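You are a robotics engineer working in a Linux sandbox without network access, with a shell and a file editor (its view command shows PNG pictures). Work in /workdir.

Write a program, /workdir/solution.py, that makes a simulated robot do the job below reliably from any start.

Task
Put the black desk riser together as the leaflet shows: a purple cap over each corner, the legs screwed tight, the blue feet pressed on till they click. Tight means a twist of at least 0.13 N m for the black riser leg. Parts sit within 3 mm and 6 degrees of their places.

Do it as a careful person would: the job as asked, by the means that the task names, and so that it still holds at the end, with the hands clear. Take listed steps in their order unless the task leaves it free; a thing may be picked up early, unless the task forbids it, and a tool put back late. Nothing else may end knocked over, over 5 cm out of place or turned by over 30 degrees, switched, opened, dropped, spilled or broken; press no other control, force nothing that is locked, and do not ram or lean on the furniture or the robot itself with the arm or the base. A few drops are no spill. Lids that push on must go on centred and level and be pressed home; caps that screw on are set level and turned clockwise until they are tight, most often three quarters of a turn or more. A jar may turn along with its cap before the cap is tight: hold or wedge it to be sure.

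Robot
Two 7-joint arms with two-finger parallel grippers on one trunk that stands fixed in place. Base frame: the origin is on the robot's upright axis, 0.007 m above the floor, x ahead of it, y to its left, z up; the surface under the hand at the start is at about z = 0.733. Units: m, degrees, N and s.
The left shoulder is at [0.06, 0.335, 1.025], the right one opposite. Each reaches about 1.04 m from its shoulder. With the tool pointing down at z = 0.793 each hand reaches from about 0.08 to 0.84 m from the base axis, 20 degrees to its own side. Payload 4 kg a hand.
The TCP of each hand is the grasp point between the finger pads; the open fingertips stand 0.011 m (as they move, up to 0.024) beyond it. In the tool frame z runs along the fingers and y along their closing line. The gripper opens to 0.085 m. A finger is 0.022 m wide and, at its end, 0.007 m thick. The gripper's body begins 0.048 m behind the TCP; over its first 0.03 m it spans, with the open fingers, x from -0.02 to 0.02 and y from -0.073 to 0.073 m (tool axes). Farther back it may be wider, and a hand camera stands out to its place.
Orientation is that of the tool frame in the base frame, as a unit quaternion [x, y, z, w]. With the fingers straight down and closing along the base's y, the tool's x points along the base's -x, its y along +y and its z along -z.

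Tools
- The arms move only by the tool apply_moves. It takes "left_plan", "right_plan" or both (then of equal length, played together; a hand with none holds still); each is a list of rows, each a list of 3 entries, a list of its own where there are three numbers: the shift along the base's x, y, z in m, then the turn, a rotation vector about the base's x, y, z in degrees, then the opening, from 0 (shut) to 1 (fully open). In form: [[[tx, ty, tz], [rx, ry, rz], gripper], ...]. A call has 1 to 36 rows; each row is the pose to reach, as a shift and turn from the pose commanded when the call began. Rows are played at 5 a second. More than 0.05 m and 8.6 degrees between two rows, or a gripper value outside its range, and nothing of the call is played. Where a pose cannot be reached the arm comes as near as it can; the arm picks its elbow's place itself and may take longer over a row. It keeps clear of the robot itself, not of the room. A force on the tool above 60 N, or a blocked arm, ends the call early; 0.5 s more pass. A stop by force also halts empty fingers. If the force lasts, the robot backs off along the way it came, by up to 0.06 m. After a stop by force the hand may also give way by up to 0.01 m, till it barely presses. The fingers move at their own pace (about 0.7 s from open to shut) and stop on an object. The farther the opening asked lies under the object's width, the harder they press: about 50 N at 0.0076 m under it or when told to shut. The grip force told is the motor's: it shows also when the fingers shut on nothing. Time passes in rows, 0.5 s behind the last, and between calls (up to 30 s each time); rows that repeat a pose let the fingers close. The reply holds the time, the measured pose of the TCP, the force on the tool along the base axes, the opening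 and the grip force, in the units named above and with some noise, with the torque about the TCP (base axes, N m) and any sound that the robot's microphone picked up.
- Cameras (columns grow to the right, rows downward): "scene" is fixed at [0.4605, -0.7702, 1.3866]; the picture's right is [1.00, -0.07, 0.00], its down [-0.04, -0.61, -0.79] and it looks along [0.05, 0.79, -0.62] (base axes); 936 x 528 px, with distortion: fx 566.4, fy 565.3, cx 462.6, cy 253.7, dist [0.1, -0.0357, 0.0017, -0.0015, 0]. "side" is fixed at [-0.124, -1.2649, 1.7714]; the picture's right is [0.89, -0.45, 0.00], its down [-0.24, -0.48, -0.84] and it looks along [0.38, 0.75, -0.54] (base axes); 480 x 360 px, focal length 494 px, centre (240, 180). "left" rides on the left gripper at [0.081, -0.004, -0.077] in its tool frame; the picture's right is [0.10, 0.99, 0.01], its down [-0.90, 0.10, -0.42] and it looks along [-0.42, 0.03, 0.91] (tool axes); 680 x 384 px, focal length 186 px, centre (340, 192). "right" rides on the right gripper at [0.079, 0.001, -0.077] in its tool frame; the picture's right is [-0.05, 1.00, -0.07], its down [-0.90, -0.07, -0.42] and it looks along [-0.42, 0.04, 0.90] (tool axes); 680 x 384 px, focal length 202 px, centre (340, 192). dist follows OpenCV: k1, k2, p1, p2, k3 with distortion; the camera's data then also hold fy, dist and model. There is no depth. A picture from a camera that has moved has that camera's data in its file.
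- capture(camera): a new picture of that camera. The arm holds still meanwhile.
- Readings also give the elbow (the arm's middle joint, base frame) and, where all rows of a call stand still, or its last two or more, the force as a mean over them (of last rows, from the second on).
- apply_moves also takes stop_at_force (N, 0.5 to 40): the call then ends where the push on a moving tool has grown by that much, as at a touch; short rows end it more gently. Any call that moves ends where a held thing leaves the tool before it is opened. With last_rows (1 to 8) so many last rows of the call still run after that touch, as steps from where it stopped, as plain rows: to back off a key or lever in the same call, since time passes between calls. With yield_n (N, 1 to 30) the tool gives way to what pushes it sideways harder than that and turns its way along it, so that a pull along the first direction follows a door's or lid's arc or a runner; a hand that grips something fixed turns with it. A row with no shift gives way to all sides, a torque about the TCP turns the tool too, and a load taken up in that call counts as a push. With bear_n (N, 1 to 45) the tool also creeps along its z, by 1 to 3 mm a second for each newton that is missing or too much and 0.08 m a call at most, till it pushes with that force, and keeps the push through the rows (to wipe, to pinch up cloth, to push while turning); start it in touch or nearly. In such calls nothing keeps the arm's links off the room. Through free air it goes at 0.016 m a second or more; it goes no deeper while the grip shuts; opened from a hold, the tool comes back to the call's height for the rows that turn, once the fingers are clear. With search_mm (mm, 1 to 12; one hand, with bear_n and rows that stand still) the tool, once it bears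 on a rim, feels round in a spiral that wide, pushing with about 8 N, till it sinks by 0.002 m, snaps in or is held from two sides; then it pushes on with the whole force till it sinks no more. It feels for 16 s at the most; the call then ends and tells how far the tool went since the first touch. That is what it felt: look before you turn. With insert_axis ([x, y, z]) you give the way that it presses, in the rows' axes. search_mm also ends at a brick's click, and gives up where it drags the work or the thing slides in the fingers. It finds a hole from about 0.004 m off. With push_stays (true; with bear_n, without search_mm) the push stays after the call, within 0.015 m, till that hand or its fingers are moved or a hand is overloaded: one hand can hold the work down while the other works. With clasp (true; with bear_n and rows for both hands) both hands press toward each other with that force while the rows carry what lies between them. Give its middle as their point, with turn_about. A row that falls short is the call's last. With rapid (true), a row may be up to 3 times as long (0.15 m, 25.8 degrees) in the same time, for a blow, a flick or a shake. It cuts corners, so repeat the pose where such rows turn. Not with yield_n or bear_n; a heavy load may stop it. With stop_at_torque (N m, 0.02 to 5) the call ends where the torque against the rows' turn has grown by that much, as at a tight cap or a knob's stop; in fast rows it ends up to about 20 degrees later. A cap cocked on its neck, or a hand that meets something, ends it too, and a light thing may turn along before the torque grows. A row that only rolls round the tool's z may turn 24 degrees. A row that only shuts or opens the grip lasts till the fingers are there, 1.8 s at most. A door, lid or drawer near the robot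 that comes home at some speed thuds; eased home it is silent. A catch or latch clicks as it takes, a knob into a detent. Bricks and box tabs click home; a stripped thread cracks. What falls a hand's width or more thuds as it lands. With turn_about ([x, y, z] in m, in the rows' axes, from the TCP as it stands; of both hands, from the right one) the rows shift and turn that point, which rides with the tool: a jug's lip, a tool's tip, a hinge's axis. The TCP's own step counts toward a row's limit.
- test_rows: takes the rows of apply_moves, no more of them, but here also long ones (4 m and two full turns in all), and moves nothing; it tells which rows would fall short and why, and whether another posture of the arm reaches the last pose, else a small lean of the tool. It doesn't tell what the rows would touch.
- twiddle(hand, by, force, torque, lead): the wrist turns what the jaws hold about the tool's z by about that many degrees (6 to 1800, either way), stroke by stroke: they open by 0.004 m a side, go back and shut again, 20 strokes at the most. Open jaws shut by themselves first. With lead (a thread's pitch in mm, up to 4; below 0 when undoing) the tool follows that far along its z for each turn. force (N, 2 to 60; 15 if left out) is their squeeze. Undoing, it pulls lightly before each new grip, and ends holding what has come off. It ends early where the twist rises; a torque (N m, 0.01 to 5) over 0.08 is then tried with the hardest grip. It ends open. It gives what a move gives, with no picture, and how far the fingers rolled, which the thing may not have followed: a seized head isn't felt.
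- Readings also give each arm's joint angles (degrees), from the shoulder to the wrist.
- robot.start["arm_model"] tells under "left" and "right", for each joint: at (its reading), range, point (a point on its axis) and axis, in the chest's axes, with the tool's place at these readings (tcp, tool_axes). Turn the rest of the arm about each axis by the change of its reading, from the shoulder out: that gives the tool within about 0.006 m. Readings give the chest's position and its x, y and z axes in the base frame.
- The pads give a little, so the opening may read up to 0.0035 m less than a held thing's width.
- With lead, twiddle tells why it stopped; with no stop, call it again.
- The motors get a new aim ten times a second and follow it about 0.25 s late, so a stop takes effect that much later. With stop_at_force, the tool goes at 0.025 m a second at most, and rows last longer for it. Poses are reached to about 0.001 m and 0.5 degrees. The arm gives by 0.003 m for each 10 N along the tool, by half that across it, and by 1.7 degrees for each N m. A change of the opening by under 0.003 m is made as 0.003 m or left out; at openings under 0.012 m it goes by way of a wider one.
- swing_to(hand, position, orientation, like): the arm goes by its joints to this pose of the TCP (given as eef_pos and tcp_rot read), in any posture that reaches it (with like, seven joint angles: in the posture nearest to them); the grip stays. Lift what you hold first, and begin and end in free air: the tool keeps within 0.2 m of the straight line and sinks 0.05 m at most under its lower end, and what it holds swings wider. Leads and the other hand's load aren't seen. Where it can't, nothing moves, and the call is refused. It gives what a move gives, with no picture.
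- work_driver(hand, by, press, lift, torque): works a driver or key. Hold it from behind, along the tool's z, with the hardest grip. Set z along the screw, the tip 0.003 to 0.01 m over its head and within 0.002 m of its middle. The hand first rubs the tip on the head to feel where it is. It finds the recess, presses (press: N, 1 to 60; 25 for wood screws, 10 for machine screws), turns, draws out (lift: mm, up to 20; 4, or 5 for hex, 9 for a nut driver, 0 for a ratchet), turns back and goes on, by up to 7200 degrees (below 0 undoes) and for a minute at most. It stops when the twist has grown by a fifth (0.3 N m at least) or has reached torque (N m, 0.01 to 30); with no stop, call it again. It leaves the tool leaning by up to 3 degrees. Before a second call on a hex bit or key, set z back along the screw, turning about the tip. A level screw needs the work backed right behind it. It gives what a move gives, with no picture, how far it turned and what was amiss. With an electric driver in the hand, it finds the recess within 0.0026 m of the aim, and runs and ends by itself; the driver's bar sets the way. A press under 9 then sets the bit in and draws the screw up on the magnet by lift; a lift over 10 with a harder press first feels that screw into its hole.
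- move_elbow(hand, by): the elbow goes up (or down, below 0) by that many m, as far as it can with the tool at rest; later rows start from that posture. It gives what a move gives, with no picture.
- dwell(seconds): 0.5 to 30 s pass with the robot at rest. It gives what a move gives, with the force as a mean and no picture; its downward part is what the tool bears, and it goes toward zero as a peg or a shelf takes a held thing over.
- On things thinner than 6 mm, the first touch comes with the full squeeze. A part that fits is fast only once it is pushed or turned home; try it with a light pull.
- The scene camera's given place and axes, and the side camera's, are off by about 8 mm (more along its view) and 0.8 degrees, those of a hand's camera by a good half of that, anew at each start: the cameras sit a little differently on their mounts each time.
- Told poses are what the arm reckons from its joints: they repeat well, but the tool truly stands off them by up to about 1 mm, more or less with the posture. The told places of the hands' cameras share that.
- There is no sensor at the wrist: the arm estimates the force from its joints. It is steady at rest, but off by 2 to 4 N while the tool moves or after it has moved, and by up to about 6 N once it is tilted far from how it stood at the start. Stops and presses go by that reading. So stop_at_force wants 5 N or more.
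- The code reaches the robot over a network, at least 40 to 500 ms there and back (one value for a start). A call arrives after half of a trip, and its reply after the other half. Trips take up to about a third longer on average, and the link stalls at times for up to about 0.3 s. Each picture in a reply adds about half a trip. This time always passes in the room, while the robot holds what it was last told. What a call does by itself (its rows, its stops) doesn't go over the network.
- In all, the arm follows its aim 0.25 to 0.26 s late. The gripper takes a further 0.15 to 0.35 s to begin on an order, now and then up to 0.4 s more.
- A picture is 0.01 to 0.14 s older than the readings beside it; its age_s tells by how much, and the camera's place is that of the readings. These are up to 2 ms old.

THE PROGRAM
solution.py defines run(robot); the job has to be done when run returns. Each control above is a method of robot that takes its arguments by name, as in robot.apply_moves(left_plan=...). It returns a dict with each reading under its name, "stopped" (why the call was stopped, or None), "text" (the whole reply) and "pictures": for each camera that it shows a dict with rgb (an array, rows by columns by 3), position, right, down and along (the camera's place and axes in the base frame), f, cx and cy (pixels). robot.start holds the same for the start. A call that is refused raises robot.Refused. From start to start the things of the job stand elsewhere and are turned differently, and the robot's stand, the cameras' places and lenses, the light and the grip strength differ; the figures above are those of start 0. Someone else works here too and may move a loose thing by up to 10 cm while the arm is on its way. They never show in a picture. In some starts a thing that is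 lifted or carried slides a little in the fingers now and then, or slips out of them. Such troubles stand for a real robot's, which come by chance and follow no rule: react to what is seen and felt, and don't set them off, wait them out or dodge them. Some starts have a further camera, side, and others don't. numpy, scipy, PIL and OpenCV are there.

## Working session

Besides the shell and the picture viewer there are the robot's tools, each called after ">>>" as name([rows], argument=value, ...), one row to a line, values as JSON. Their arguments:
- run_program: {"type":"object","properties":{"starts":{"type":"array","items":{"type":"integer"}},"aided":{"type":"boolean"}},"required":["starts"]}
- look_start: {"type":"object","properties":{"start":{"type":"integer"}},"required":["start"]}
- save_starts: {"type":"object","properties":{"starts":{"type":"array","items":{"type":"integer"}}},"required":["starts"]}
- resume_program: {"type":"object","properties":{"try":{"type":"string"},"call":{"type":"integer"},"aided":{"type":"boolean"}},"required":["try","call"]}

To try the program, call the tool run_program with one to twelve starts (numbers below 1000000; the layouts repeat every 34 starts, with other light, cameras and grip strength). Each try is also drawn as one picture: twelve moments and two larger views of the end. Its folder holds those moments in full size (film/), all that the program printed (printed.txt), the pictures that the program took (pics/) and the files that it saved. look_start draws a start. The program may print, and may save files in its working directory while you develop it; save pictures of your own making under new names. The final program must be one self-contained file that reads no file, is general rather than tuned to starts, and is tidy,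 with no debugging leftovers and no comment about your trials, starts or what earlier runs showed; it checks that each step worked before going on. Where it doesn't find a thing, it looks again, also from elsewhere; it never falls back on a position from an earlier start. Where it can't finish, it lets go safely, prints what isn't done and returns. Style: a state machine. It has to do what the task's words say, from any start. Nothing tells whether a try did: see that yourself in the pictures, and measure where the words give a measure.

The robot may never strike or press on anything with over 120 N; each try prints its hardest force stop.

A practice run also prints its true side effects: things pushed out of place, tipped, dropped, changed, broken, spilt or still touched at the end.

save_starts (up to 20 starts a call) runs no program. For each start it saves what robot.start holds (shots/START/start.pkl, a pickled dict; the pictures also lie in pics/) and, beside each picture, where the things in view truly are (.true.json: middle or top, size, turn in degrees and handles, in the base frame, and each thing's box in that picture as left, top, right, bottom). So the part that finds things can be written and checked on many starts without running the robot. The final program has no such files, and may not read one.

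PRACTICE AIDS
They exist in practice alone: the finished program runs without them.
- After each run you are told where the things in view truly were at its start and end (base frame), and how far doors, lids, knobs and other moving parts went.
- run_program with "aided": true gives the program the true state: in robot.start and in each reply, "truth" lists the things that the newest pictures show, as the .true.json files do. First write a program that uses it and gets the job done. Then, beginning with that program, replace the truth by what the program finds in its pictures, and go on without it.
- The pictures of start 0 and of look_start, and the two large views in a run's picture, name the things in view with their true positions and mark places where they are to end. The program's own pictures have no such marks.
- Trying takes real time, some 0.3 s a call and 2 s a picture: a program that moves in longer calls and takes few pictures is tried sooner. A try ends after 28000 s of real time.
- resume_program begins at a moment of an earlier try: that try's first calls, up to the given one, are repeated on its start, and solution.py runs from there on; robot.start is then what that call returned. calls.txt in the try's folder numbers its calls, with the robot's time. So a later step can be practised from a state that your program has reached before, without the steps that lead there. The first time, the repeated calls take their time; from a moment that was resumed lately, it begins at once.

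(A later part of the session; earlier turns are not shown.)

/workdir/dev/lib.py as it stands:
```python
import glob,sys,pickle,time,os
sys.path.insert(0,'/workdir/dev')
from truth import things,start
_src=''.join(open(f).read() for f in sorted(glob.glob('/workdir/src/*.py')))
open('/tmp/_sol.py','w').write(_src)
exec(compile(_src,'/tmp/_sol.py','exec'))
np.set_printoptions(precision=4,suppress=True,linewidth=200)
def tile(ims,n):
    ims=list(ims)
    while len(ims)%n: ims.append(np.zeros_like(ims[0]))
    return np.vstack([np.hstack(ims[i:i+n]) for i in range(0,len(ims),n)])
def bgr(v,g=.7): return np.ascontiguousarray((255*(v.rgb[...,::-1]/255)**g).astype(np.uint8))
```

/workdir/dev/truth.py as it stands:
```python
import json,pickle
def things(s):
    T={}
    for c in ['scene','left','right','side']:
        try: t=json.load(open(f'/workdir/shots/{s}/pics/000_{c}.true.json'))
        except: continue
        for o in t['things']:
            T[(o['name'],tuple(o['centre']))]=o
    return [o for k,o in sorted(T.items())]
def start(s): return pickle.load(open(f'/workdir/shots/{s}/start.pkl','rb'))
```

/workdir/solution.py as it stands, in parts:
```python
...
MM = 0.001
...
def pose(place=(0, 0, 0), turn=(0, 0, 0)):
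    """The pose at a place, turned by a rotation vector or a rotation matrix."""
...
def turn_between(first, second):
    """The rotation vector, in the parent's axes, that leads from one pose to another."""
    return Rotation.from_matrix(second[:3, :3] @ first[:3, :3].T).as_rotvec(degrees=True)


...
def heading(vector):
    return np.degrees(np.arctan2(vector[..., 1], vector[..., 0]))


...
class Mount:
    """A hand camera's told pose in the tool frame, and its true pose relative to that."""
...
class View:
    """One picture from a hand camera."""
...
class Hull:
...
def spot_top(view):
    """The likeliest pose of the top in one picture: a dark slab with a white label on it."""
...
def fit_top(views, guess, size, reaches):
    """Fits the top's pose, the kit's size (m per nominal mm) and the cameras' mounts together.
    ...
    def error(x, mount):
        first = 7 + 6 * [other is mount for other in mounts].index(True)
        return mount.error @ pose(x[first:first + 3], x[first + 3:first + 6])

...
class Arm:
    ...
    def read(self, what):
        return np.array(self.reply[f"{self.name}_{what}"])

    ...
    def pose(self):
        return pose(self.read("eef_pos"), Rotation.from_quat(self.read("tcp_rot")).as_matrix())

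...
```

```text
survey left 23.0 [  3.9   8.6   2.9 118.3  -9.6   8.1  10.1] [0.39 0.22 7.99 0.41] 21
survey left 26.7 [ -1.   37.6 -19.   74.2  12.2  70.3  91.6] [  0.59  -0.    69.37 -99.91] 24
survey left 28.5 [-19.1  37.3 -24.3  84.3 -12.2  57.   86.1] [  0.54 -28.98  60.76 -98.43] 26
survey left 31.3 [ 13.9  28.8   7.  108.7 -18.2  13.4  18.1] [ 0.44 -1.39 12.72 -1.6 ] 29
survey left 34.0 [ 56.1  44.5  59.2  87.3 -16.7  56.8 -61. ] [ 0.54 28.73 60.41 98.28] 31
survey left 36.0 [ 38.2  44.6  57.   76.3 -37.   78.4 -81.9] [ 5.9000e-01 -4.0000e-02  6.9250e+01  1.1005e+02] 33
survey left 39.0 [ 59.2  21.4  42.7  93.3  -9.   57.1 -21.8] [ 0.52 10.54 57.4  40.07] 36
survey right 45.2 [17.4 37.2 -4.4 61.2  3.2 56.9 -1.3] [ 6.400e-01  4.000e-02  5.708e+01 -2.000e-02] 41
survey right 47.8 [22.3 59.8 -4.  26.3  3.6 50.6 -0.4] [ 0.72  0.31 50.93  0.34] 43
survey right 49.7 [33.7 43.  -5.3 62.   6.3 30.2 -3.4] [ 0.63 -0.2  30.44 -0.21] 45
survey right 53.2 [ 38.8  63.2 -25.1  24.3  23.5  81.2  95. ] [ 7.2000e-01 -1.0000e-01  8.1180e+01  1.0004e+02] 48
survey right 55.0 [ 27.1  66.1 -33.5  26.5   6.7  78.   73.4] [ 0.72 25.1  79.92 80.87] 50
survey right 57.9 [40.7 53.7 -5.9 57.5  6.9 39.  -3.4] [ 0.65 -0.11 39.53 -0.2 ] 52
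survey right 60.5 [ 58.3  62.6  22.1  30.2   4.7  76.  -75.5] [  0.72 -25.28  79.04 -81.19] 55
survey right 62.4 [  46.3   61.3   14.9   25.8  -14.    80.2 -106.1] [ 7.2000e-01 -1.0000e-02  8.0910e+01 -1.0993e+02] 56
survey right 65.3 [ 51.   39.3   3.9  57.5   5.6  70.6 -33.6] [  0.65  -8.56  71.21 -35.71] 59

start 26: the program ran to its end; ended at 74 s after 44 calls; force stops 0; side effects: none; picture: runs/012_start26/film.png
truly, at the start (base frame, m): black riser top middle [0.696, 0.07, 0.748], turned -91.0 degrees; purple corner cap middle [0.799, 0.47, 0.755], turned 16.0 degrees; purple corner cap middle [0.574, 0.449, 0.76], turned 112.0 degrees; purple corner cap middle [0.524, 0.377, 0.755], turned 176.0 degrees; purple corner cap middle [0.532, 0.208, 0.751], turned -16.0 degrees; black riser leg middle [0.78, -0.207, 0.805], turned 112.0 degrees; blue foot middle [0.552, 0.52, 0.749], turned -50.0 degrees; black riser leg middle [0.799, -0.3, 0.805], turned -56.0 degrees; blue foot middle [0.785, 0.363, 0.757], turned 84.0 degrees; black riser leg middle [0.716, -0.183, 0.805], turned 127.0 degrees; blue foot middle [0.774, -0.275, 0.758], turned -14.0 degrees; black riser leg middle [0.677, -0.293, 0.805], turned -3.0 degrees; blue foot middle [0.548, -0.337, 0.749], turned 161.0 degrees; leg board middle [0.713, -0.239, 0.746], turned -87.0 degrees; corner cap board middle [0.698, 0.368, 0.75], turned -88.0 degrees
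truly, at the end (base frame, m): black riser top middle [0.696, 0.07, 0.748], turned -91.0 degrees; purple corner cap middle [0.799, 0.47, 0.755], turned 16.0 degrees; purple corner cap middle [0.574, 0.449, 0.76], turned 112.0 degrees; purple corner cap middle [0.524, 0.377, 0.755], turned 176.0 degrees; purple corner cap middle [0.532, 0.208, 0.751], turned -16.0 degrees; black riser leg middle [0.78, -0.207, 0.805], turned 112.0 degrees; blue foot middle [0.552, 0.52, 0.749], turned -50.0 degrees; black riser leg middle [0.799, -0.3, 0.805], turned -56.0 degrees; blue foot middle [0.785, 0.363, 0.757], turned 84.0 degrees; black riser leg middle [0.716, -0.183, 0.805], turned 127.0 degrees; blue foot middle [0.774, -0.275, 0.758], turned -14.0 degrees; black riser leg middle [0.677, -0.293, 0.805], turned -3.0 degrees; blue foot middle [0.548, -0.337, 0.749], turned 161.0 degrees
start left 0.0 [-20.4  25.8 -49.2  85.2  19.6  77.9 149.9] [ 5.400e-01 -9.000e-02  7.507e+01 -1.676e+02] 1
start right 0.0 [  2.1  34.6 -36.9  77.1  20.7  75.1 140.8] [ 5.8000e-01 -1.1000e-01  7.2500e+01  1.5646e+02] 1
home left 8.7 [ -3.   -3.8   1.3 100.8   0.5  91.1   4.4] [ 0.48  0.23 91.03 -3.26] 8
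home right 16.7 [ -7.3  -3.9  -2.9 100.8   0.6  91.    4.6] [ 0.47 -0.62 91.    2.94] 15
survey left 20.2 [ -3.5  11.3   2.1 101.3  -1.2  42.5   1.9] [ 0.47  0.19 42.56  0.2 ] 18
survey left 22.4 [-2.4 35.   2.2 67.1 -2.1 48.1  1.9] [ 0.62  0.25 48.33  0.2 ] 20
survey left 24.6 [13.  23.6 -1.1 96.   1.3 15.6 -0.7] [ 0.5   1.57 15.93  1.64] 22
survey left 28.7 [ 12.3  51.8 -26.6  48.1  20.5  83.7  90.7] [   0.67   -0.18   82.73 -100.33] 26
survey left 30.8 [ -4.5  50.  -32.8  62.3   0.3  66.1  75.6] [  0.63 -26.58  69.77 -90.86] 28
survey left 34.0 [22.7 37.7  1.6 90.4 -3.4 21.8  3.4] [5.300e-01 6.000e-02 2.221e+01 2.000e-02] 31
survey left 37.0 [ 51.7  49.   39.7  65.1  -5.6  65.3 -71.1] [ 0.63 26.55 69.46 91.02] 34
survey left 39.2 [ 35.1  51.5  35.8  50.  -27.4  85.2 -96.3] [ 6.7000e-01 -6.0000e-02  8.2680e+01  1.1039e+02] 36
survey left 42.6 [ 49.   24.   23.5  85.2  -2.4  59.2 -28.3] [ 0.55  9.8  60.12 38.7 ] 39
survey right 48.0 [  3.4  12.6  -9.7 100.    3.   42.9  -2.2] [ 0.48  0.13 43.1  -0.18] 43
survey right 50.2 [ 4.5 35.8 -6.5 66.2  4.8 48.5 -2.1] [ 0.62  0.36 48.69  0.46] 45
survey right 52.4 [20.5 29.6 -7.1 86.7  9.7 18.9 -7.3] [ 0.54 -0.2  18.79 -0.14] 47
survey right 56.4 [ 26.6  62.3 -29.5  25.3  26.5  92.3  93.8] [ 0.72 -0.19 91.92 99.9 ] 50
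survey right 58.4 [ 11.   60.9 -37.6  39.4   8.5  78.   71.8] [ 0.69 25.07 80.08 84.2 ] 52
survey right 61.6 [27.7 45.6 -7.5 74.8  9.2 29.9 -6. ] [ 0.59  0.61 29.97  0.47] 55
survey right 64.7 [ 50.1  56.9  23.7  42.    4.6  76.9 -76.2] [  0.69 -25.13  80.18 -84.54] 58
survey right 67.2 [  35.6   60.6   18.1   25.7  -15.9   92.  -105.6] [   0.72   -0.13   92.72 -110.21] 60
survey right 70.6 [ 47.1  34.9   4.8  65.2   5.7  67.5 -34.1] [  0.63  -8.97  68.23 -36.5 ] 63

start 27: the program ran to its end; ended at 72 s after 44 calls; force stops 0; side effects: none; picture: runs/012_start27/film.png
truly, at the start (base frame, m): black riser top middle [0.513, 0.148, 0.744], turned -81.0 degrees; purple corner cap middle [0.343, 0.452, 0.751], turned 22.0 degrees; purple corner cap middle [0.308, 0.339, 0.743], turned -137.0 degrees; purple corner cap middle [0.645, 0.509, 0.751], turned -2.0 degrees; purple corner cap middle [0.571, 0.418, 0.756], turned 12.0 degrees; black riser leg middle [0.627, -0.088, 0.803], turned -115.0 degrees; blue foot middle [0.628, 0.427, 0.754], turned 90.0 degrees; black riser leg middle [0.654, -0.19, 0.803], turned 170.0 degrees; blue foot middle [0.482, 0.542, 0.754], turned -25.0 degrees; black riser leg middle [0.533, -0.139, 0.803], turned 171.0 degrees; blue foot middle [0.68, -0.053, 0.754], turned -7.0 degrees; black riser leg middle [0.569, -0.245, 0.803], turned 96.0 degrees; blue foot middle [0.429, -0.298, 0.744], turned -106.0 degrees; corner cap board middle [0.497, 0.456, 0.747], turned -97.0 degrees; leg board middle [0.577, -0.177, 0.741], turned -74.0 degrees
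truly, at the end (base frame, m): black riser top middle [0.513, 0.148, 0.744], turned -81.0 degrees; purple corner cap middle [0.343, 0.452, 0.751], turned 22.0 degrees; purple corner cap middle [0.308, 0.339, 0.743], turned -137.0 degrees; purple corner cap middle [0.645, 0.509, 0.751], turned -2.0 degrees; purple corner cap middle [0.571, 0.418, 0.756], turned 12.0 degrees; black riser leg middle [0.627, -0.088, 0.803], turned -115.0 degrees; blue foot middle [0.628, 0.427, 0.754], turned 90.0 degrees; black riser leg middle [0.654, -0.19, 0.803], turned 170.0 degrees; blue foot middle [0.482, 0.542, 0.754], turned -25.0 degrees; black riser leg middle [0.533, -0.139, 0.803], turned 171.0 degrees; blue foot middle [0.68, -0.053, 0.754], turned -7.0 degrees; black riser leg middle [0.569, -0.245, 0.803], turned 96.0 degrees; blue foot middle [0.429, -0.298, 0.744], turned -106.0 degrees; corner cap board middle [0.497, 0.456, 0.747], turned -97.0 degrees
start left 0.0 [116.3 -38.7  75.6  95.1  37.5  94.8 139.2] [ 5.1000e-01 -1.0000e-02  7.9770e+01  1.7665e+02] 1
start right 0.0 [ 36.9  16.7  -7.5  86.1   2.2  77.2 135.5] [  0.54   0.    77.36 136.81] 1
home left 8.1 [  6.5  -4.4   9.8 101.2   1.3  90.9   2.9] [ 0.47  0.72 90.92 -4.24] 8
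home right 15.8 [  1.   -4.2   5.1 101.1   0.7  90.8   4.1] [ 0.47 -0.25 90.89  3.69] 14
survey left 18.8 [ -6.7 -19.6   6.9 128.6   5.9  46.3  -8. ] [3.300e-01 2.000e-02 4.647e+01 1.300e-01] 18
survey left 21.1 [ -4.6   6.6  10.3 109.5  -2.1  34.1   1.6] [ 0.43  0.21 33.94  0.19] 21
survey left 23.8 [  5.9  -2.3  -4.9 129.2  -3.8   8.2   4. ] [ 0.33 -2.42  8.18 -2.76] 24
survey left 27.7 [  4.7  25.  -24.6  96.4  11.4  61.1  89.3] [   0.49   -0.29   59.91 -100.36] 27
survey left 29.6 [-15.9  25.7 -28.7 105.  -16.7  49.6  92.9] [   0.45  -31.14   54.44 -106.87] 29
survey left 32.6 [ 24.9  18.2   3.7 127.5 -19.6   4.3  19.4] [ 0.34 -2.17  3.9  -2.1 ] 31
survey left 35.5 [ 83.9  36.2  68.2 106.7 -12.8  49.7 -63.3] [  0.45  31.    55.02 106.61] 33
survey left 37.7 [ 63.7  33.8  65.2  98.5 -32.7  69.4 -77.8] [  0.49  -0.12  59.96 109.86] 36
survey left 41.1 [ 95.8  -0.3  52.5 114.6  11.3  54.  -42.1] [ 0.41 11.17 54.23 43.23] 39
survey right 45.3 [ 12.8  -2.6  -9.2 116.5  -1.4  41.1   2.3] [ 0.4  -0.38 41.12 -0.47] 42
survey right 47.6 [13.5 20.6 -6.  90.7  3.2 39.  -1.9] [ 0.52 -0.04 38.8  -0.21] 45
survey right 49.7 [ 32.1  17.1  -7.4 106.2   9.8  11.9  -8.4] [ 0.45 -1.06 11.78 -1.08] 47
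survey right 53.7 [ 30.8  48.4 -35.4  58.3  25.8  80.2  85.5] [  0.64   0.16  77.01 100.1 ] 50
survey right 55.7 [ 13.4  47.8 -41.1  70.7   5.8  62.2  71.9] [ 0.6  27.31 65.9  93.49] 52
survey right 58.6 [43.9 34.3 -2.5 97.1  3.4 18.4 -2.2] [4.900e-01 1.000e-02 1.872e+01 1.000e-02] 54
survey right 61.8 [ 76.5  44.1  35.6  73.    0.2  61.8 -74.6] [  0.6  -27.17  66.49 -93.42] 57
survey right 64.1 [ 59.9  46.   32.5  60.  -23.3  79.9 -95.4] [   0.64    0.23   77.18 -109.98] 59
survey right 67.5 [ 71.6  23.   14.8  85.4   2.4  59.2 -32.1] [  0.55  -9.82  60.19 -38.68] 63

start 28: the program ran to its end; ended at 70 s after 44 calls; force stops 0; side effects: none; picture: runs/012_start28/film.png
truly, at the start (base frame, m): black riser top middle [0.635, 0.075, 0.753], turned -82.0 degrees; purple corner cap middle [0.564, 0.361, 0.765], turned -162.0 degrees; purple corner cap middle [0.79, 0.393, 0.76], turned -18.0 degrees; purple corner cap middle [0.614, 0.483, 0.759], turned -85.0 degrees; purple corner cap middle [0.711, 0.495, 0.76], turned 83.0 degrees; black riser leg middle [0.721, -0.16, 0.811], turned 162.0 degrees; blue foot middle [0.769, 0.307, 0.763], turned -113.0 degrees; black riser leg middle [0.721, -0.267, 0.811], turned 178.0 degrees; blue foot middle [0.703, 0.343, 0.763], turned -114.0 degrees; black riser leg middle [0.641, -0.177, 0.811], turned -71.0 degrees; blue foot middle [0.805, -0.24, 0.754], turned -93.0 degrees; black riser leg middle [0.638, -0.268, 0.811], turned 62.0 degrees; blue foot middle [0.813, -0.135, 0.755], turned 101.0 degrees; corner cap board middle [0.633, 0.373, 0.755], turned -78.0 degrees
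truly, at the end (base frame, m): black riser top middle [0.635, 0.075, 0.753], turned -82.0 degrees; purple corner cap middle [0.564, 0.361, 0.765], turned -162.0 degrees; purple corner cap middle [0.79, 0.393, 0.76], turned -18.0 degrees; purple corner cap middle [0.614, 0.483, 0.759], turned -85.0 degrees; purple corner cap middle [0.711, 0.495, 0.76], turned 83.0 degrees; black riser leg middle [0.721, -0.16, 0.811], turned 162.0 degrees; blue foot middle [0.769, 0.307, 0.763], turned -113.0 degrees; black riser leg middle [0.721, -0.267, 0.811], turned 178.0 degrees; blue foot middle [0.703, 0.343, 0.763], turned -114.0 degrees; black riser leg middle [0.641, -0.177, 0.811], turned -71.0 degrees; blue foot middle [0.805, -0.24, 0.754], turned -93.0 degrees; black riser leg middle [0.638, -0.268, 0.811], turned 62.0 degrees; blue foot middle [0.813, -0.135, 0.755], turned 101.0 degrees
start left 0.0 [-26.   33.1 -45.3  78.6  23.3  77.8 160.6] [ 5.700e-01 -1.200e-01  7.418e+01 -1.792e+02] 0
start right 0.0 [ -18.5   23.5   26.2   76.9  -10.2   81.9 -135.9] [   0.58   -0.     81.03 -145.7 ] 1
home left 9.0 [ -1.1  -4.    2.9 100.8   0.8  91.    4. ] [ 0.48  0.52 90.98 -2.96] 8
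home right 17.1 [ -2.   -3.9   1.9 100.9   0.9  90.9   3.9] [ 0.48 -0.63 91.01  2.88] 14
survey left 19.9 [ -0.8  -2.1   2.  116.1  -0.8  41.1   1.9] [ 0.4  -0.05 41.14 -0.14] 17
survey left 22.1 [-2.1 21.4  3.4 89.4 -2.7 39.4  2.8] [ 0.53  0.09 39.64  0.  ] 20
survey left 24.2 [ 14.6  15.4  -1.4 108.4   1.   11.   -0.5] [ 0.44  1.56 11.21  1.67] 22
survey left 28.1 [ 11.   44.1 -28.1  63.9  19.9  76.2  87.9] [   0.63    0.19   74.69 -100.05] 26
survey left 30.0 [ -6.7  43.5 -33.6  75.5  -2.1  60.   77.3] [  0.59 -27.66  64.6  -94.57] 27
survey left 32.8 [ 25.9  32.3   2.9 100.9  -6.   16.8   5.6] [ 0.48  0.43 17.05  0.77] 30
survey left 35.9 [ 61.5  44.8  47.1  77.6  -8.4  60.3 -68.5] [ 0.59 27.6  64.9  94.77] 33
survey left 37.9 [ 44.4  45.6  43.8  65.7 -30.1  79.6 -90.1] [6.3000e-01 5.0000e-02 7.4980e+01 1.1014e+02] 35
survey left 41.2 [ 60.5  20.3  29.4  91.2  -3.2  57.5 -27.6] [ 0.53 10.05 58.42 39.53] 38
survey right 46.1 [  5.5  10.3  -4.1 102.5   0.5  42.4   0.4] [ 0.47  0.47 42.53  0.48] 41
survey right 48.1 [ 7.3 33.9 -2.8 69.   1.7 47.4 -0.3] [ 0.61  0.21 47.67  0.31] 43
survey right 50.1 [23.  24.7 -4.8 94.1  6.1 16.6 -4.7] [ 0.51 -0.15 16.69 -0.23] 45
survey right 53.9 [ 25.3  55.1 -29.6  41.4  24.   87.5  90.4] [ 6.9000e-01 -1.0000e-01  8.6320e+01  1.0012e+02] 48
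survey right 55.7 [  8.1  52.8 -36.4  57.4   4.5  68.6  73. ] [ 0.65 26.07 72.09 89.09] 50
survey right 58.5 [33.4 39.4 -1.4 86.6  2.  23.7 -1.2] [ 0.54 -0.14 24.31 -0.06] 52
survey right 61.3 [ 60.3  50.2  33.9  59.8  -1.5  67.8 -73.7] [  0.65 -26.11  72.02 -89.22] 55
survey right 63.3 [ 43.8  53.5  29.7  43.2 -23.6  87.5 -99.5] [ 6.9000e-01  1.1000e-01  8.6330e+01 -1.1005e+02] 57
survey right 66.5 [ 57.1  26.6  16.9  79.7  -0.2  61.4 -30.3] [  0.57  -9.24  62.32 -37.73] 60

start 29: the program ran to its end; ended at 70 s after 44 calls; force stops 0; side effects: none; picture: runs/012_start29/film.png
truly, at the start (base frame, m): black riser top middle [0.683, -0.039, 0.757], turned -82.0 degrees; purple corner cap middle [0.513, 0.317, 0.759], turned 123.0 degrees; purple corner cap middle [0.756, 0.393, 0.763], turned 160.0 degrees; purple corner cap middle [0.718, 0.293, 0.768], turned -2.0 degrees; purple corner cap middle [0.504, 0.189, 0.759], turned 176.0 degrees; black riser leg middle [0.736, -0.291, 0.814], turned 110.0 degrees; blue foot middle [0.631, 0.145, 0.766], turned 92.0 degrees; black riser leg middle [0.752, -0.401, 0.814], turned -49.0 degrees; blue foot middle [0.864, -0.05, 0.757], turned -71.0 degrees; black riser leg middle [0.639, -0.297, 0.814], turned -107.0 degrees; blue foot middle [0.697, -0.303, 0.767], turned -54.0 degrees; black riser leg middle [0.658, -0.368, 0.814], turned -95.0 degrees; blue foot middle [0.526, -0.255, 0.767], turned -17.0 degrees; corner cap board middle [0.668, 0.248, 0.759], turned -80.0 degrees; leg board middle [0.673, -0.341, 0.754], turned -82.0 degrees
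truly, at the end (base frame, m): black riser top middle [0.683, -0.039, 0.757], turned -82.0 degrees; purple corner cap middle [0.513, 0.317, 0.759], turned 123.0 degrees; purple corner cap middle [0.756, 0.393, 0.763], turned 160.0 degrees; purple corner cap middle [0.718, 0.293, 0.768], turned -2.0 degrees; purple corner cap middle [0.504, 0.189, 0.759], turned 176.0 degrees; black riser leg middle [0.736, -0.291, 0.814], turned 110.0 degrees; blue foot middle [0.631, 0.145, 0.766], turned 92.0 degrees; black riser leg middle [0.752, -0.401, 0.814], turned -49.0 degrees; blue foot middle [0.864, -0.05, 0.757], turned -71.0 degrees; black riser leg middle [0.639, -0.297, 0.814], turned -107.0 degrees; blue foot middle [0.697, -0.303, 0.767], turned -54.0 degrees; black riser leg middle [0.658, -0.368, 0.814], turned -95.0 degrees; blue foot middle [0.526, -0.255, 0.767], turned -17.0 degrees
start left 0.0 [-26.1  31.6 -66.6  79.4  28.6  87.1 141.6] [   0.57   -0.23   81.06 -166.89] 1
start right 0.0 [-14.1  29.9 -50.9  78.6  23.   82.1 143.9] [  0.57   0.    78.43 163.02] 1
home left 8.0 [ -2.4  -4.    1.7 101.    0.8  90.9   4.1] [ 0.48  0.54 90.99 -2.99] 8
home right 16.0 [ -2.3  -4.    1.9 101.    0.7  90.8   4.3] [ 0.48 -0.42 90.92  3.07] 14
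survey left 18.9 [  5.6   4.9  -6.  108.8   0.5  41.9   0. ] [ 0.44 -0.09 41.93  0.08] 18
survey left 21.1 [ 4.5 26.7 -0.5 81.1 -0.5 42.3  1.1] [ 0.57 -0.32 42.58 -0.35] 21
survey left 23.2 [21.2 24.3 -3.1 94.7  4.2 16.2 -3.2] [ 0.51  0.4  16.4   0.35] 23
survey left 27.0 [ 23.4  58.4 -26.8  33.5  22.4  91.   92.5] [ 7.100e-01 -9.000e-02  9.096e+01 -9.986e+01] 26
survey left 28.9 [  6.3  54.8 -34.1  51.9   3.4  71.3  73.5] [  0.66 -25.66  74.59 -87.3 ] 28
survey left 31.7 [29.4 41.4 -1.  82.4  0.9 26.2 -0.4] [5.600e-01 1.000e-02 2.703e+01 1.800e-01] 30
survey left 34.5 [ 54.2  52.6  33.2  53.9  -2.2  71.  -73.3] [ 0.66 25.39 74.76 87.3 ] 33
survey left 36.4 [  37.5   57.    28.4   34.7  -23.6   91.6 -101.2] [  0.71  -0.11  91.08 109.8 ] 35
survey left 39.6 [ 53.6  32.6  16.1  69.9  -0.9  65.5 -29.9] [ 0.61  9.43 66.67 37.07] 38
survey right 45.2 [-1.6 15.2  1.5 95.8 -1.4 44.2  2.1] [ 0.5   0.11 44.45  0.24] 42
survey right 47.3 [ 2.  39.2  3.4 59.2 -3.4 51.9  2.2] [ 0.64  0.16 52.14 -0.16] 44
survey right 49.3 [16.5 24.7 -0.5 94.3 -0.3 15.7  0.9] [ 0.51 -0.97 15.85 -0.97] 46
survey right 53.1 [ 16.2  51.9 -25.4  47.   19.7  84.2  91.2] [  0.68   0.23  83.22 100.24] 50
survey right 55.6 [ -0.3  49.8 -31.5  61.8  -0.4  66.3  75.8] [ 0.63 26.17 69.78 90.32] 52
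survey right 58.4 [26.  37.9  1.8 89.9 -4.4 22.3  4.4] [ 0.53  0.61 22.67  0.6 ] 55
survey right 61.2 [ 55.   49.6  40.2  63.8  -6.   66.4 -70.6] [  0.63 -26.52  70.31 -90.51] 57
survey right 63.3 [ 38.1  51.9  36.2  48.8 -27.8  86.  -96.1] [ 6.8000e-01  6.0000e-02  8.3280e+01 -1.1012e+02] 59
survey right 67.0 [ 51.4  23.8  24.2  85.2  -2.6  59.7 -28.3] [  0.55  -9.75  60.59 -38.88] 62

start 31: the program ran to its end; ended at 66 s after 44 calls; force stops 0; side effects: none; picture: runs/012_start31/film.png
truly, at the start (base frame, m): black riser top middle [0.547, 0.128, 0.743], turned -78.0 degrees; purple corner cap middle [0.301, 0.495, 0.746], turned -98.0 degrees; purple corner cap middle [0.339, 0.415, 0.755], turned -134.0 degrees; purple corner cap middle [0.552, 0.448, 0.754], turned 145.0 degrees; purple corner cap middle [0.624, 0.376, 0.75], turned -1.0 degrees; black riser leg middle [0.681, -0.143, 0.798], turned 57.0 degrees; blue foot middle [0.612, 0.542, 0.745], turned 116.0 degrees; black riser leg middle [0.721, -0.224, 0.798], turned 36.0 degrees; blue foot middle [0.688, 0.214, 0.744], turned 150.0 degrees; black riser leg middle [0.593, -0.155, 0.798], turned 130.0 degrees; blue foot middle [0.743, -0.252, 0.753], turned -3.0 degrees; black riser leg middle [0.634, -0.278, 0.798], turned -137.0 degrees; blue foot middle [0.455, -0.092, 0.744], turned -82.0 degrees; corner cap board middle [0.47, 0.403, 0.746], turned -78.0 degrees; leg board middle [0.615, -0.22, 0.741], turned -69.0 degrees
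truly, at the end (base frame, m): black riser top middle [0.547, 0.128, 0.743], turned -78.0 degrees; purple corner cap middle [0.301, 0.495, 0.746], turned -98.0 degrees; purple corner cap middle [0.339, 0.415, 0.755], turned -134.0 degrees; purple corner cap middle [0.552, 0.448, 0.754], turned 145.0 degrees; purple corner cap middle [0.624, 0.376, 0.75], turned -1.0 degrees; black riser leg middle [0.681, -0.143, 0.798], turned 57.0 degrees; blue foot middle [0.612, 0.542, 0.745], turned 116.0 degrees; black riser leg middle [0.721, -0.224, 0.798], turned 36.0 degrees; blue foot middle [0.688, 0.214, 0.744], turned 150.0 degrees; black riser leg middle [0.593, -0.155, 0.798], turned 130.0 degrees; blue foot middle [0.743, -0.252, 0.753], turned -3.0 degrees; black riser leg middle [0.634, -0.278, 0.798], turned -137.0 degrees; blue foot middle [0.455, -0.092, 0.744], turned -82.0 degrees; corner cap board middle [0.47, 0.403, 0.746], turned -78.0 degrees
start left 0.0 [  39.5   16.7   67.5   91.9  -15.6   81.8 -150.6] [  0.52   0.    79.01 169.53] 1
start right 0.0 [ 20.3  23.3 -18.9  77.1   7.4  80.9 141.1] [  0.58   0.    80.49 146.73] 1
home left 8.8 [  2.7  -4.    6.6 100.9   0.9  91.2   3.5] [ 0.47  0.46 91.23 -3.1 ] 7
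home right 16.5 [  3.3  -4.2   7.3 101.2   0.8  90.9   3.7] [ 0.47 -0.11 90.94  3.18] 14
survey left 19.2 [ -4.6 -18.5   5.9 128.7   3.2  45.   -3. ] [ 0.33 -0.48 45.28 -0.55] 17
survey left 21.1 [ -4.5   7.7   9.4 108.6  -3.8  34.1   4.2] [ 0.44 -0.29 33.78 -0.42] 19
survey left 22.9 [  8.5   1.5  -3.6 126.   -3.5   7.7   4.2] [0.34 2.42 7.75 2.59] 21
survey left 26.6 [  5.9  29.1 -24.7  90.4  12.9  63.3  89.6] [   0.52   -0.26   62.01 -100.49] 24
survey left 28.3 [-13.8  30.  -29.2  98.9 -13.6  51.5  89.3] [   0.48  -30.45   56.09 -103.59] 26
survey left 31.1 [ 25.5  21.6   4.4 122.  -18.3   6.8  18.8] [0.37 0.74 6.2  0.7 ] 28
survey left 33.8 [ 79.9  39.3  66.7 101.9 -15.8  51.  -60.4] [  0.48  30.82  55.66 104.59] 31
survey left 35.7 [ 60.5  38.   64.3  92.5 -35.6  72.5 -76.7] [  0.52   0.    62.08 109.84] 33
survey left 38.9 [ 89.7   7.4  52.7 109.5   2.2  53.  -31.6] [ 0.44 11.18 54.03 42.53] 36
survey right 43.1 [ 13.6   2.7  -4.  111.6  -0.7  40.7   1.8] [ 0.42  0.44 40.71  0.58] 39
survey right 45.0 [13.  26.3 -4.9 82.2  3.3 42.1 -1.7] [ 0.56 -0.29 42.06 -0.26] 42
survey right 46.9 [ 30.   19.6  -6.7 102.7   8.7  13.   -7.2] [ 0.47 -0.03 12.87 -0.04] 43
survey right 50.6 [ 29.4  49.7 -34.1  55.4  25.5  81.1  86.4] [  0.65   0.11  78.16 100.04] 47
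survey right 52.4 [ 12.3  49.1 -40.1  68.    5.7  63.3  72.3] [ 0.61 27.03 66.86 92.76] 49
survey right 55.2 [41.7 35.6 -2.1 94.9  2.8 19.4 -1.9] [ 0.51 -0.44 19.77 -0.64] 51
survey right 57.9 [ 73.1  45.7  35.7  70.2  -0.7  62.9 -74.1] [  0.61 -27.06  67.39 -92.7 ] 53
survey right 59.8 [ 56.7  47.5  32.3  57.2 -23.7  80.8 -95.8] [ 6.5000e-01  5.0000e-02  7.8230e+01 -1.0988e+02] 55
survey right 62.9 [ 69.3  23.3  17.5  85.6   0.9  59.1 -30.8] [  0.55  -9.87  59.97 -38.77] 57

start 32: the program ran to its end; ended at 83 s after 44 calls; force stops 0; side effects: none; picture: runs/012_start32/film.png
truly, at the start (base frame, m): black riser top middle [0.617, -0.147, 0.745], turned -94.0 degrees; purple corner cap middle [0.722, 0.045, 0.752], turned 154.0 degrees; purple corner cap middle [0.502, 0.174, 0.751], turned 73.0 degrees; purple corner cap middle [0.668, 0.175, 0.757], turned 106.0 degrees; purple corner cap middle [0.577, 0.273, 0.747], turned -62.0 degrees; black riser leg middle [0.663, -0.388, 0.799], turned 144.0 degrees; blue foot middle [0.607, 0.042, 0.754], turned 9.0 degrees; black riser leg middle [0.646, -0.524, 0.799], turned 122.0 degrees; blue foot middle [0.734, 0.27, 0.745], turned -134.0 degrees; black riser leg middle [0.566, -0.391, 0.799], turned -30.0 degrees; blue foot middle [0.742, -0.373, 0.746], turned -92.0 degrees; black riser leg middle [0.584, -0.501, 0.799], turned 116.0 degrees; blue foot middle [0.429, -0.295, 0.745], turned -62.0 degrees; leg board middle [0.582, -0.455, 0.743], turned -92.0 degrees; corner cap board middle [0.66, 0.124, 0.747], turned -94.0 degrees
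truly, at the end (base frame, m): black riser top middle [0.617, -0.147, 0.745], turned -94.0 degrees; purple corner cap middle [0.722, 0.045, 0.752], turned 154.0 degrees; purple corner cap middle [0.502, 0.174, 0.751], turned 73.0 degrees; purple corner cap middle [0.668, 0.175, 0.757], turned 106.0 degrees; purple corner cap middle [0.577, 0.273, 0.747], turned -62.0 degrees; black riser leg middle [0.663, -0.388, 0.799], turned 144.0 degrees; blue foot middle [0.607, 0.042, 0.754], turned 9.0 degrees; black riser leg middle [0.646, -0.524, 0.799], turned 122.0 degrees; blue foot middle [0.734, 0.27, 0.745], turned -134.0 degrees; black riser leg middle [0.566, -0.391, 0.799], turned -30.0 degrees; blue foot middle [0.742, -0.373, 0.746], turned -92.0 degrees; black riser leg middle [0.584, -0.501, 0.799], turned 116.0 degrees; blue foot middle [0.429, -0.295, 0.745], turned -62.0 degrees
start left 0.0 [ 14.6  18.9 -19.9  80.6   6.3  81.6 145.6] [   0.56   -0.16   81.36 -150.7 ] 1
start right 0.0 [-40.   44.5 -78.2  81.4  43.3  88.  144.4] [ 5.6000e-01  1.2000e-01  7.3970e+01 -1.7945e+02] 1
home left 9.0 [ -0.7  -3.9   3.2 100.9   0.8  90.9   4. ] [ 0.47  0.41 90.95 -3.  ] 8
home right 17.6 [ -1.   -3.9   3.1 100.9   0.7  91.1   4.1] [ 0.48 -0.33 91.08  3.2 ] 15
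survey left 21.7 [ 12.8   7.7  -8.9 106.1   1.8  41.4  -0.7] [ 0.45  0.42 41.34  0.49] 19
survey left 24.3 [12.3 30.1 -5.3 76.   3.6 44.2 -1.5] [ 0.58 -0.28 44.26 -0.63] 22
survey left 26.9 [29.  26.4 -6.4 91.8  8.8 17.2 -6.8] [ 0.52  0.87 17.09  0.7 ] 25
survey left 31.2 [ 34.5  61.6 -29.4  26.9  25.7  94.4  93.3] [  0.72   0.1   93.4  -99.88] 28
survey left 33.7 [ 16.7  57.4 -37.5  47.9   7.2  73.1  71.9] [  0.67 -25.61  75.65 -86.55] 30
survey left 37.8 [37.8 43.1 -4.3 79.9  5.7 27.  -3.5] [ 0.57 -0.19 27.18 -0.36] 34
survey left 41.9 [ 61.7  54.   28.6  49.6   1.4  73.1 -74.9] [ 0.67 25.59 76.36 86.63] 37
survey left 44.4 [  45.5   59.5   23.4   28.5  -19.9   94.  -103.7] [  0.72   0.25  93.64 109.99] 39
survey left 48.1 [ 59.   33.3   9.3  68.2   2.8  66.1 -32. ] [ 0.62  8.94 67.05 36.58] 42
survey right 54.8 [ -6.8  -0.3   8.8 114.5  -0.6  41.4   1.6] [ 0.41 -0.11 41.39 -0.09] 48
survey right 57.4 [-7.1 22.7  6.8 87.9 -5.9 39.7  5.5] [ 0.54  0.49 39.68  0.67] 50
survey right 59.9 [  8.2  11.6   0.2 114.   -3.4   9.3   3.9] [ 0.41 -0.61  9.59 -0.64] 52
survey right 64.2 [  3.8  36.9 -25.1  77.1  15.7  69.4  88.4] [5.8000e-01 8.0000e-02 6.8440e+01 1.0011e+02] 56
survey right 66.7 [-13.6  36.7 -28.6  86.5  -9.4  55.7  83.9] [ 0.54 28.7  60.44 98.48] 58
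survey right 70.0 [ 21.7  27.5   5.5 110.9 -14.3  12.   13.8] [ 0.43  0.11 12.11 -0.12] 61
survey right 73.3 [ 64.7  42.3  57.   89.4 -13.4  55.5 -63.5] [  0.54 -28.94  59.98 -98.59] 64
survey right 75.9 [ 46.7  41.9  54.   79.  -33.9  75.9 -83.5] [ 5.8000e-01  5.0000e-02  6.8520e+01 -1.1003e+02] 66
survey right 79.6 [ 67.2  12.4  42.3 103.5  -0.9  53.9 -29.3] [  0.47 -11.14  55.04 -41.81] 69
```

```bash
ls /workdir/runs
```

```text
003_start0
004_start0
005_start0
006_start0
007_start0
009_start0
010_start0
011_start0
012_start12
012_start16
012_start19
012_start26
012_start27
012_start28
012_start29
012_start3
012_start31
012_start32
012_start5
012_start9
```

```bash
cd /workdir
cat >> dev/lib.py <<'E'
def load(run,s):
    L=pickle.load(open(f'/workdir/runs/{run:03d}_start{s}/log.pkl','rb')); M={}; V=[]
    for e in L:
        m=M.setdefault(e['hand'],Mount(e['told'])); v=View(e['picture'],m,e['width']); v.tag=e['tag']; v.hand=e['hand']; V.append(v)
    return V,M
def calib(V):
    top,size,_,sh=max((fit_top([v],spot_top(v),MM,[10,8,5,3,2,2]) for v in V[:2]),key=lambda r:r[3])
    for reaches in([12,10,8,5],[3,2,1.5,1.5]):
        top,size,errs,sh=fit_top(V,top,size,reaches)
        for m,e in errs: m.error=e
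    return top,size,sh
S12=[3,5,9,12,16,19,26,27,28,29,31,32]
E
cat > /tmp/t2.py <<'E'
exec(open('/workdir/dev/lib.py').read())
C={}
for s in S12:
    V,M=load(12,s); t=time.time(); top,size,sh=calib(V); T=[o for o in things(s) if 'top' in o['name']][0]
    zt=T['foot_top_z'][0]+12*max(T['size'])/300
    print(s,((top[:3,3]-np.r_[T['centre'][:2],zt])*1000).round(1),round((heading(top[:3,0])-T['yaw']+90)%180-90,2),round(size*300/max(T['size']),4),round(sh,3),[np.r_[m.error[:3,3]*1000,turn_between(pose(),m.error)].round(1) for m in M.values()],round(time.time()-t,1))
    C[s]=(top,size,{h:m.error for h,m in M.items()})
    if s==9: cv2.imwrite('/tmp/a.png',tile([cv2.resize(bgr(v),None,fx=.7,fy=.7,interpolation=cv2.INTER_AREA) for v in V[2:]],4))
pickle.dump(C,open('/workdir/dev/calib12.pkl','wb'))
E
python3 /tmp/t2.py
```

```text
3 [ 0.3  0.7 -0.4] -0.39 0.9954 0.943 [array([ 1.9,  2. , -4.5,  0.1,  0.3, -0.1]), array([ 3.1,  3.1, -9.3, -0. , -0.1, -0.2])] 1.7
5 [ 0.7  0.6 -0.1] 0.06 0.9959 0.96 [array([-1.2,  3.6, -3.9,  0.1, -0.1, -0.3]), array([ 2.8,  1.5, -4. ,  0.2,  0.3,  0.4])] 1.6
9 [-0.5  0.3  0.3] -0.03 0.9952 0.978 [array([-4.3, -0.5, -0.6,  0.1, -0.1, -0.2]), array([ -0.5,  -0. , -10.4,  -0.3,   0.1,   0.2])] 1.7
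12 [ 0.   0.2 -1.2] -0.17 0.9974 0.966 [array([ 4. ,  1.6,  7.5, -0.1, -0. , -0.1]), array([ 0. ,  3.8, -6.4,  0.5, -0.6,  0.1])] 1.7
16 [-0.2  0.3 -0.4] 0.16 0.9968 0.984 [array([ 1.3, -1.8, -3.7, -0.2,  0.1,  0. ]), array([ -2. ,  -3.7, -10.2,   0.4,   0.6,  -0.1])] 1.8
19 [-0.  -0.8 -0.2] -0.44 0.9971 0.942 [array([-3.2,  4.7, -0.8,  0.3,  0.1,  0.3]), array([ 1.1,  1.4, -2.7, -0.6, -0. , -0.4])] 1.6
26 [-0.1 -0.1 -0.8] 0.26 0.9968 0.945 [array([ 5.4,  0.7,  1.2, -0.2, -0.2,  0.3]), array([ 0.2, -2.5, -7.3,  0.2, -0.4,  0.2])] 1.7
27 [ 0.5  0.3 -0.7] -0.21 0.9964 0.983 [array([ -0.3,   1.1, -11.4,  -0.1,   0.5,   0.1]), array([ 5.8, -3.2,  5.7,  0.1,  0.3, -0.1])] 1.7
28 [ 0.2 -1.  -0.6] -0.01 0.9965 0.958 [array([-1.9, -3.8, -1.2, -0. ,  0.4,  0.2]), array([-0.5,  2.4,  3.8, -0.3, -0.1, -0.4])] 1.6
29 [-0.5 -0.1 -1.5] 0.38 0.995 0.947 [array([ 3. ,  3.2,  1.8, -0.4,  0. , -0.5]), array([ 0.6,  2.4, -2.2, -0.2, -0.5,  0.2])] 1.6
31 [ 0.  -0.3 -1.5] 0.31 0.9974 0.995 [array([-1. , -4.4,  6.8,  0.4, -0. , -0.4]), array([-0.2,  0.5,  6.7,  0. ,  0.1, -0. ])] 1.6
32 [ 0.2 -0.5 -1.6] 0.23 0.9988 0.95 [array([-0.5, -1.2,  2.3, -0.2,  0.1,  0.2]), array([-0.1, -1.4,  2.4,  0.2,  0.2, -0.1])] 1.6
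```

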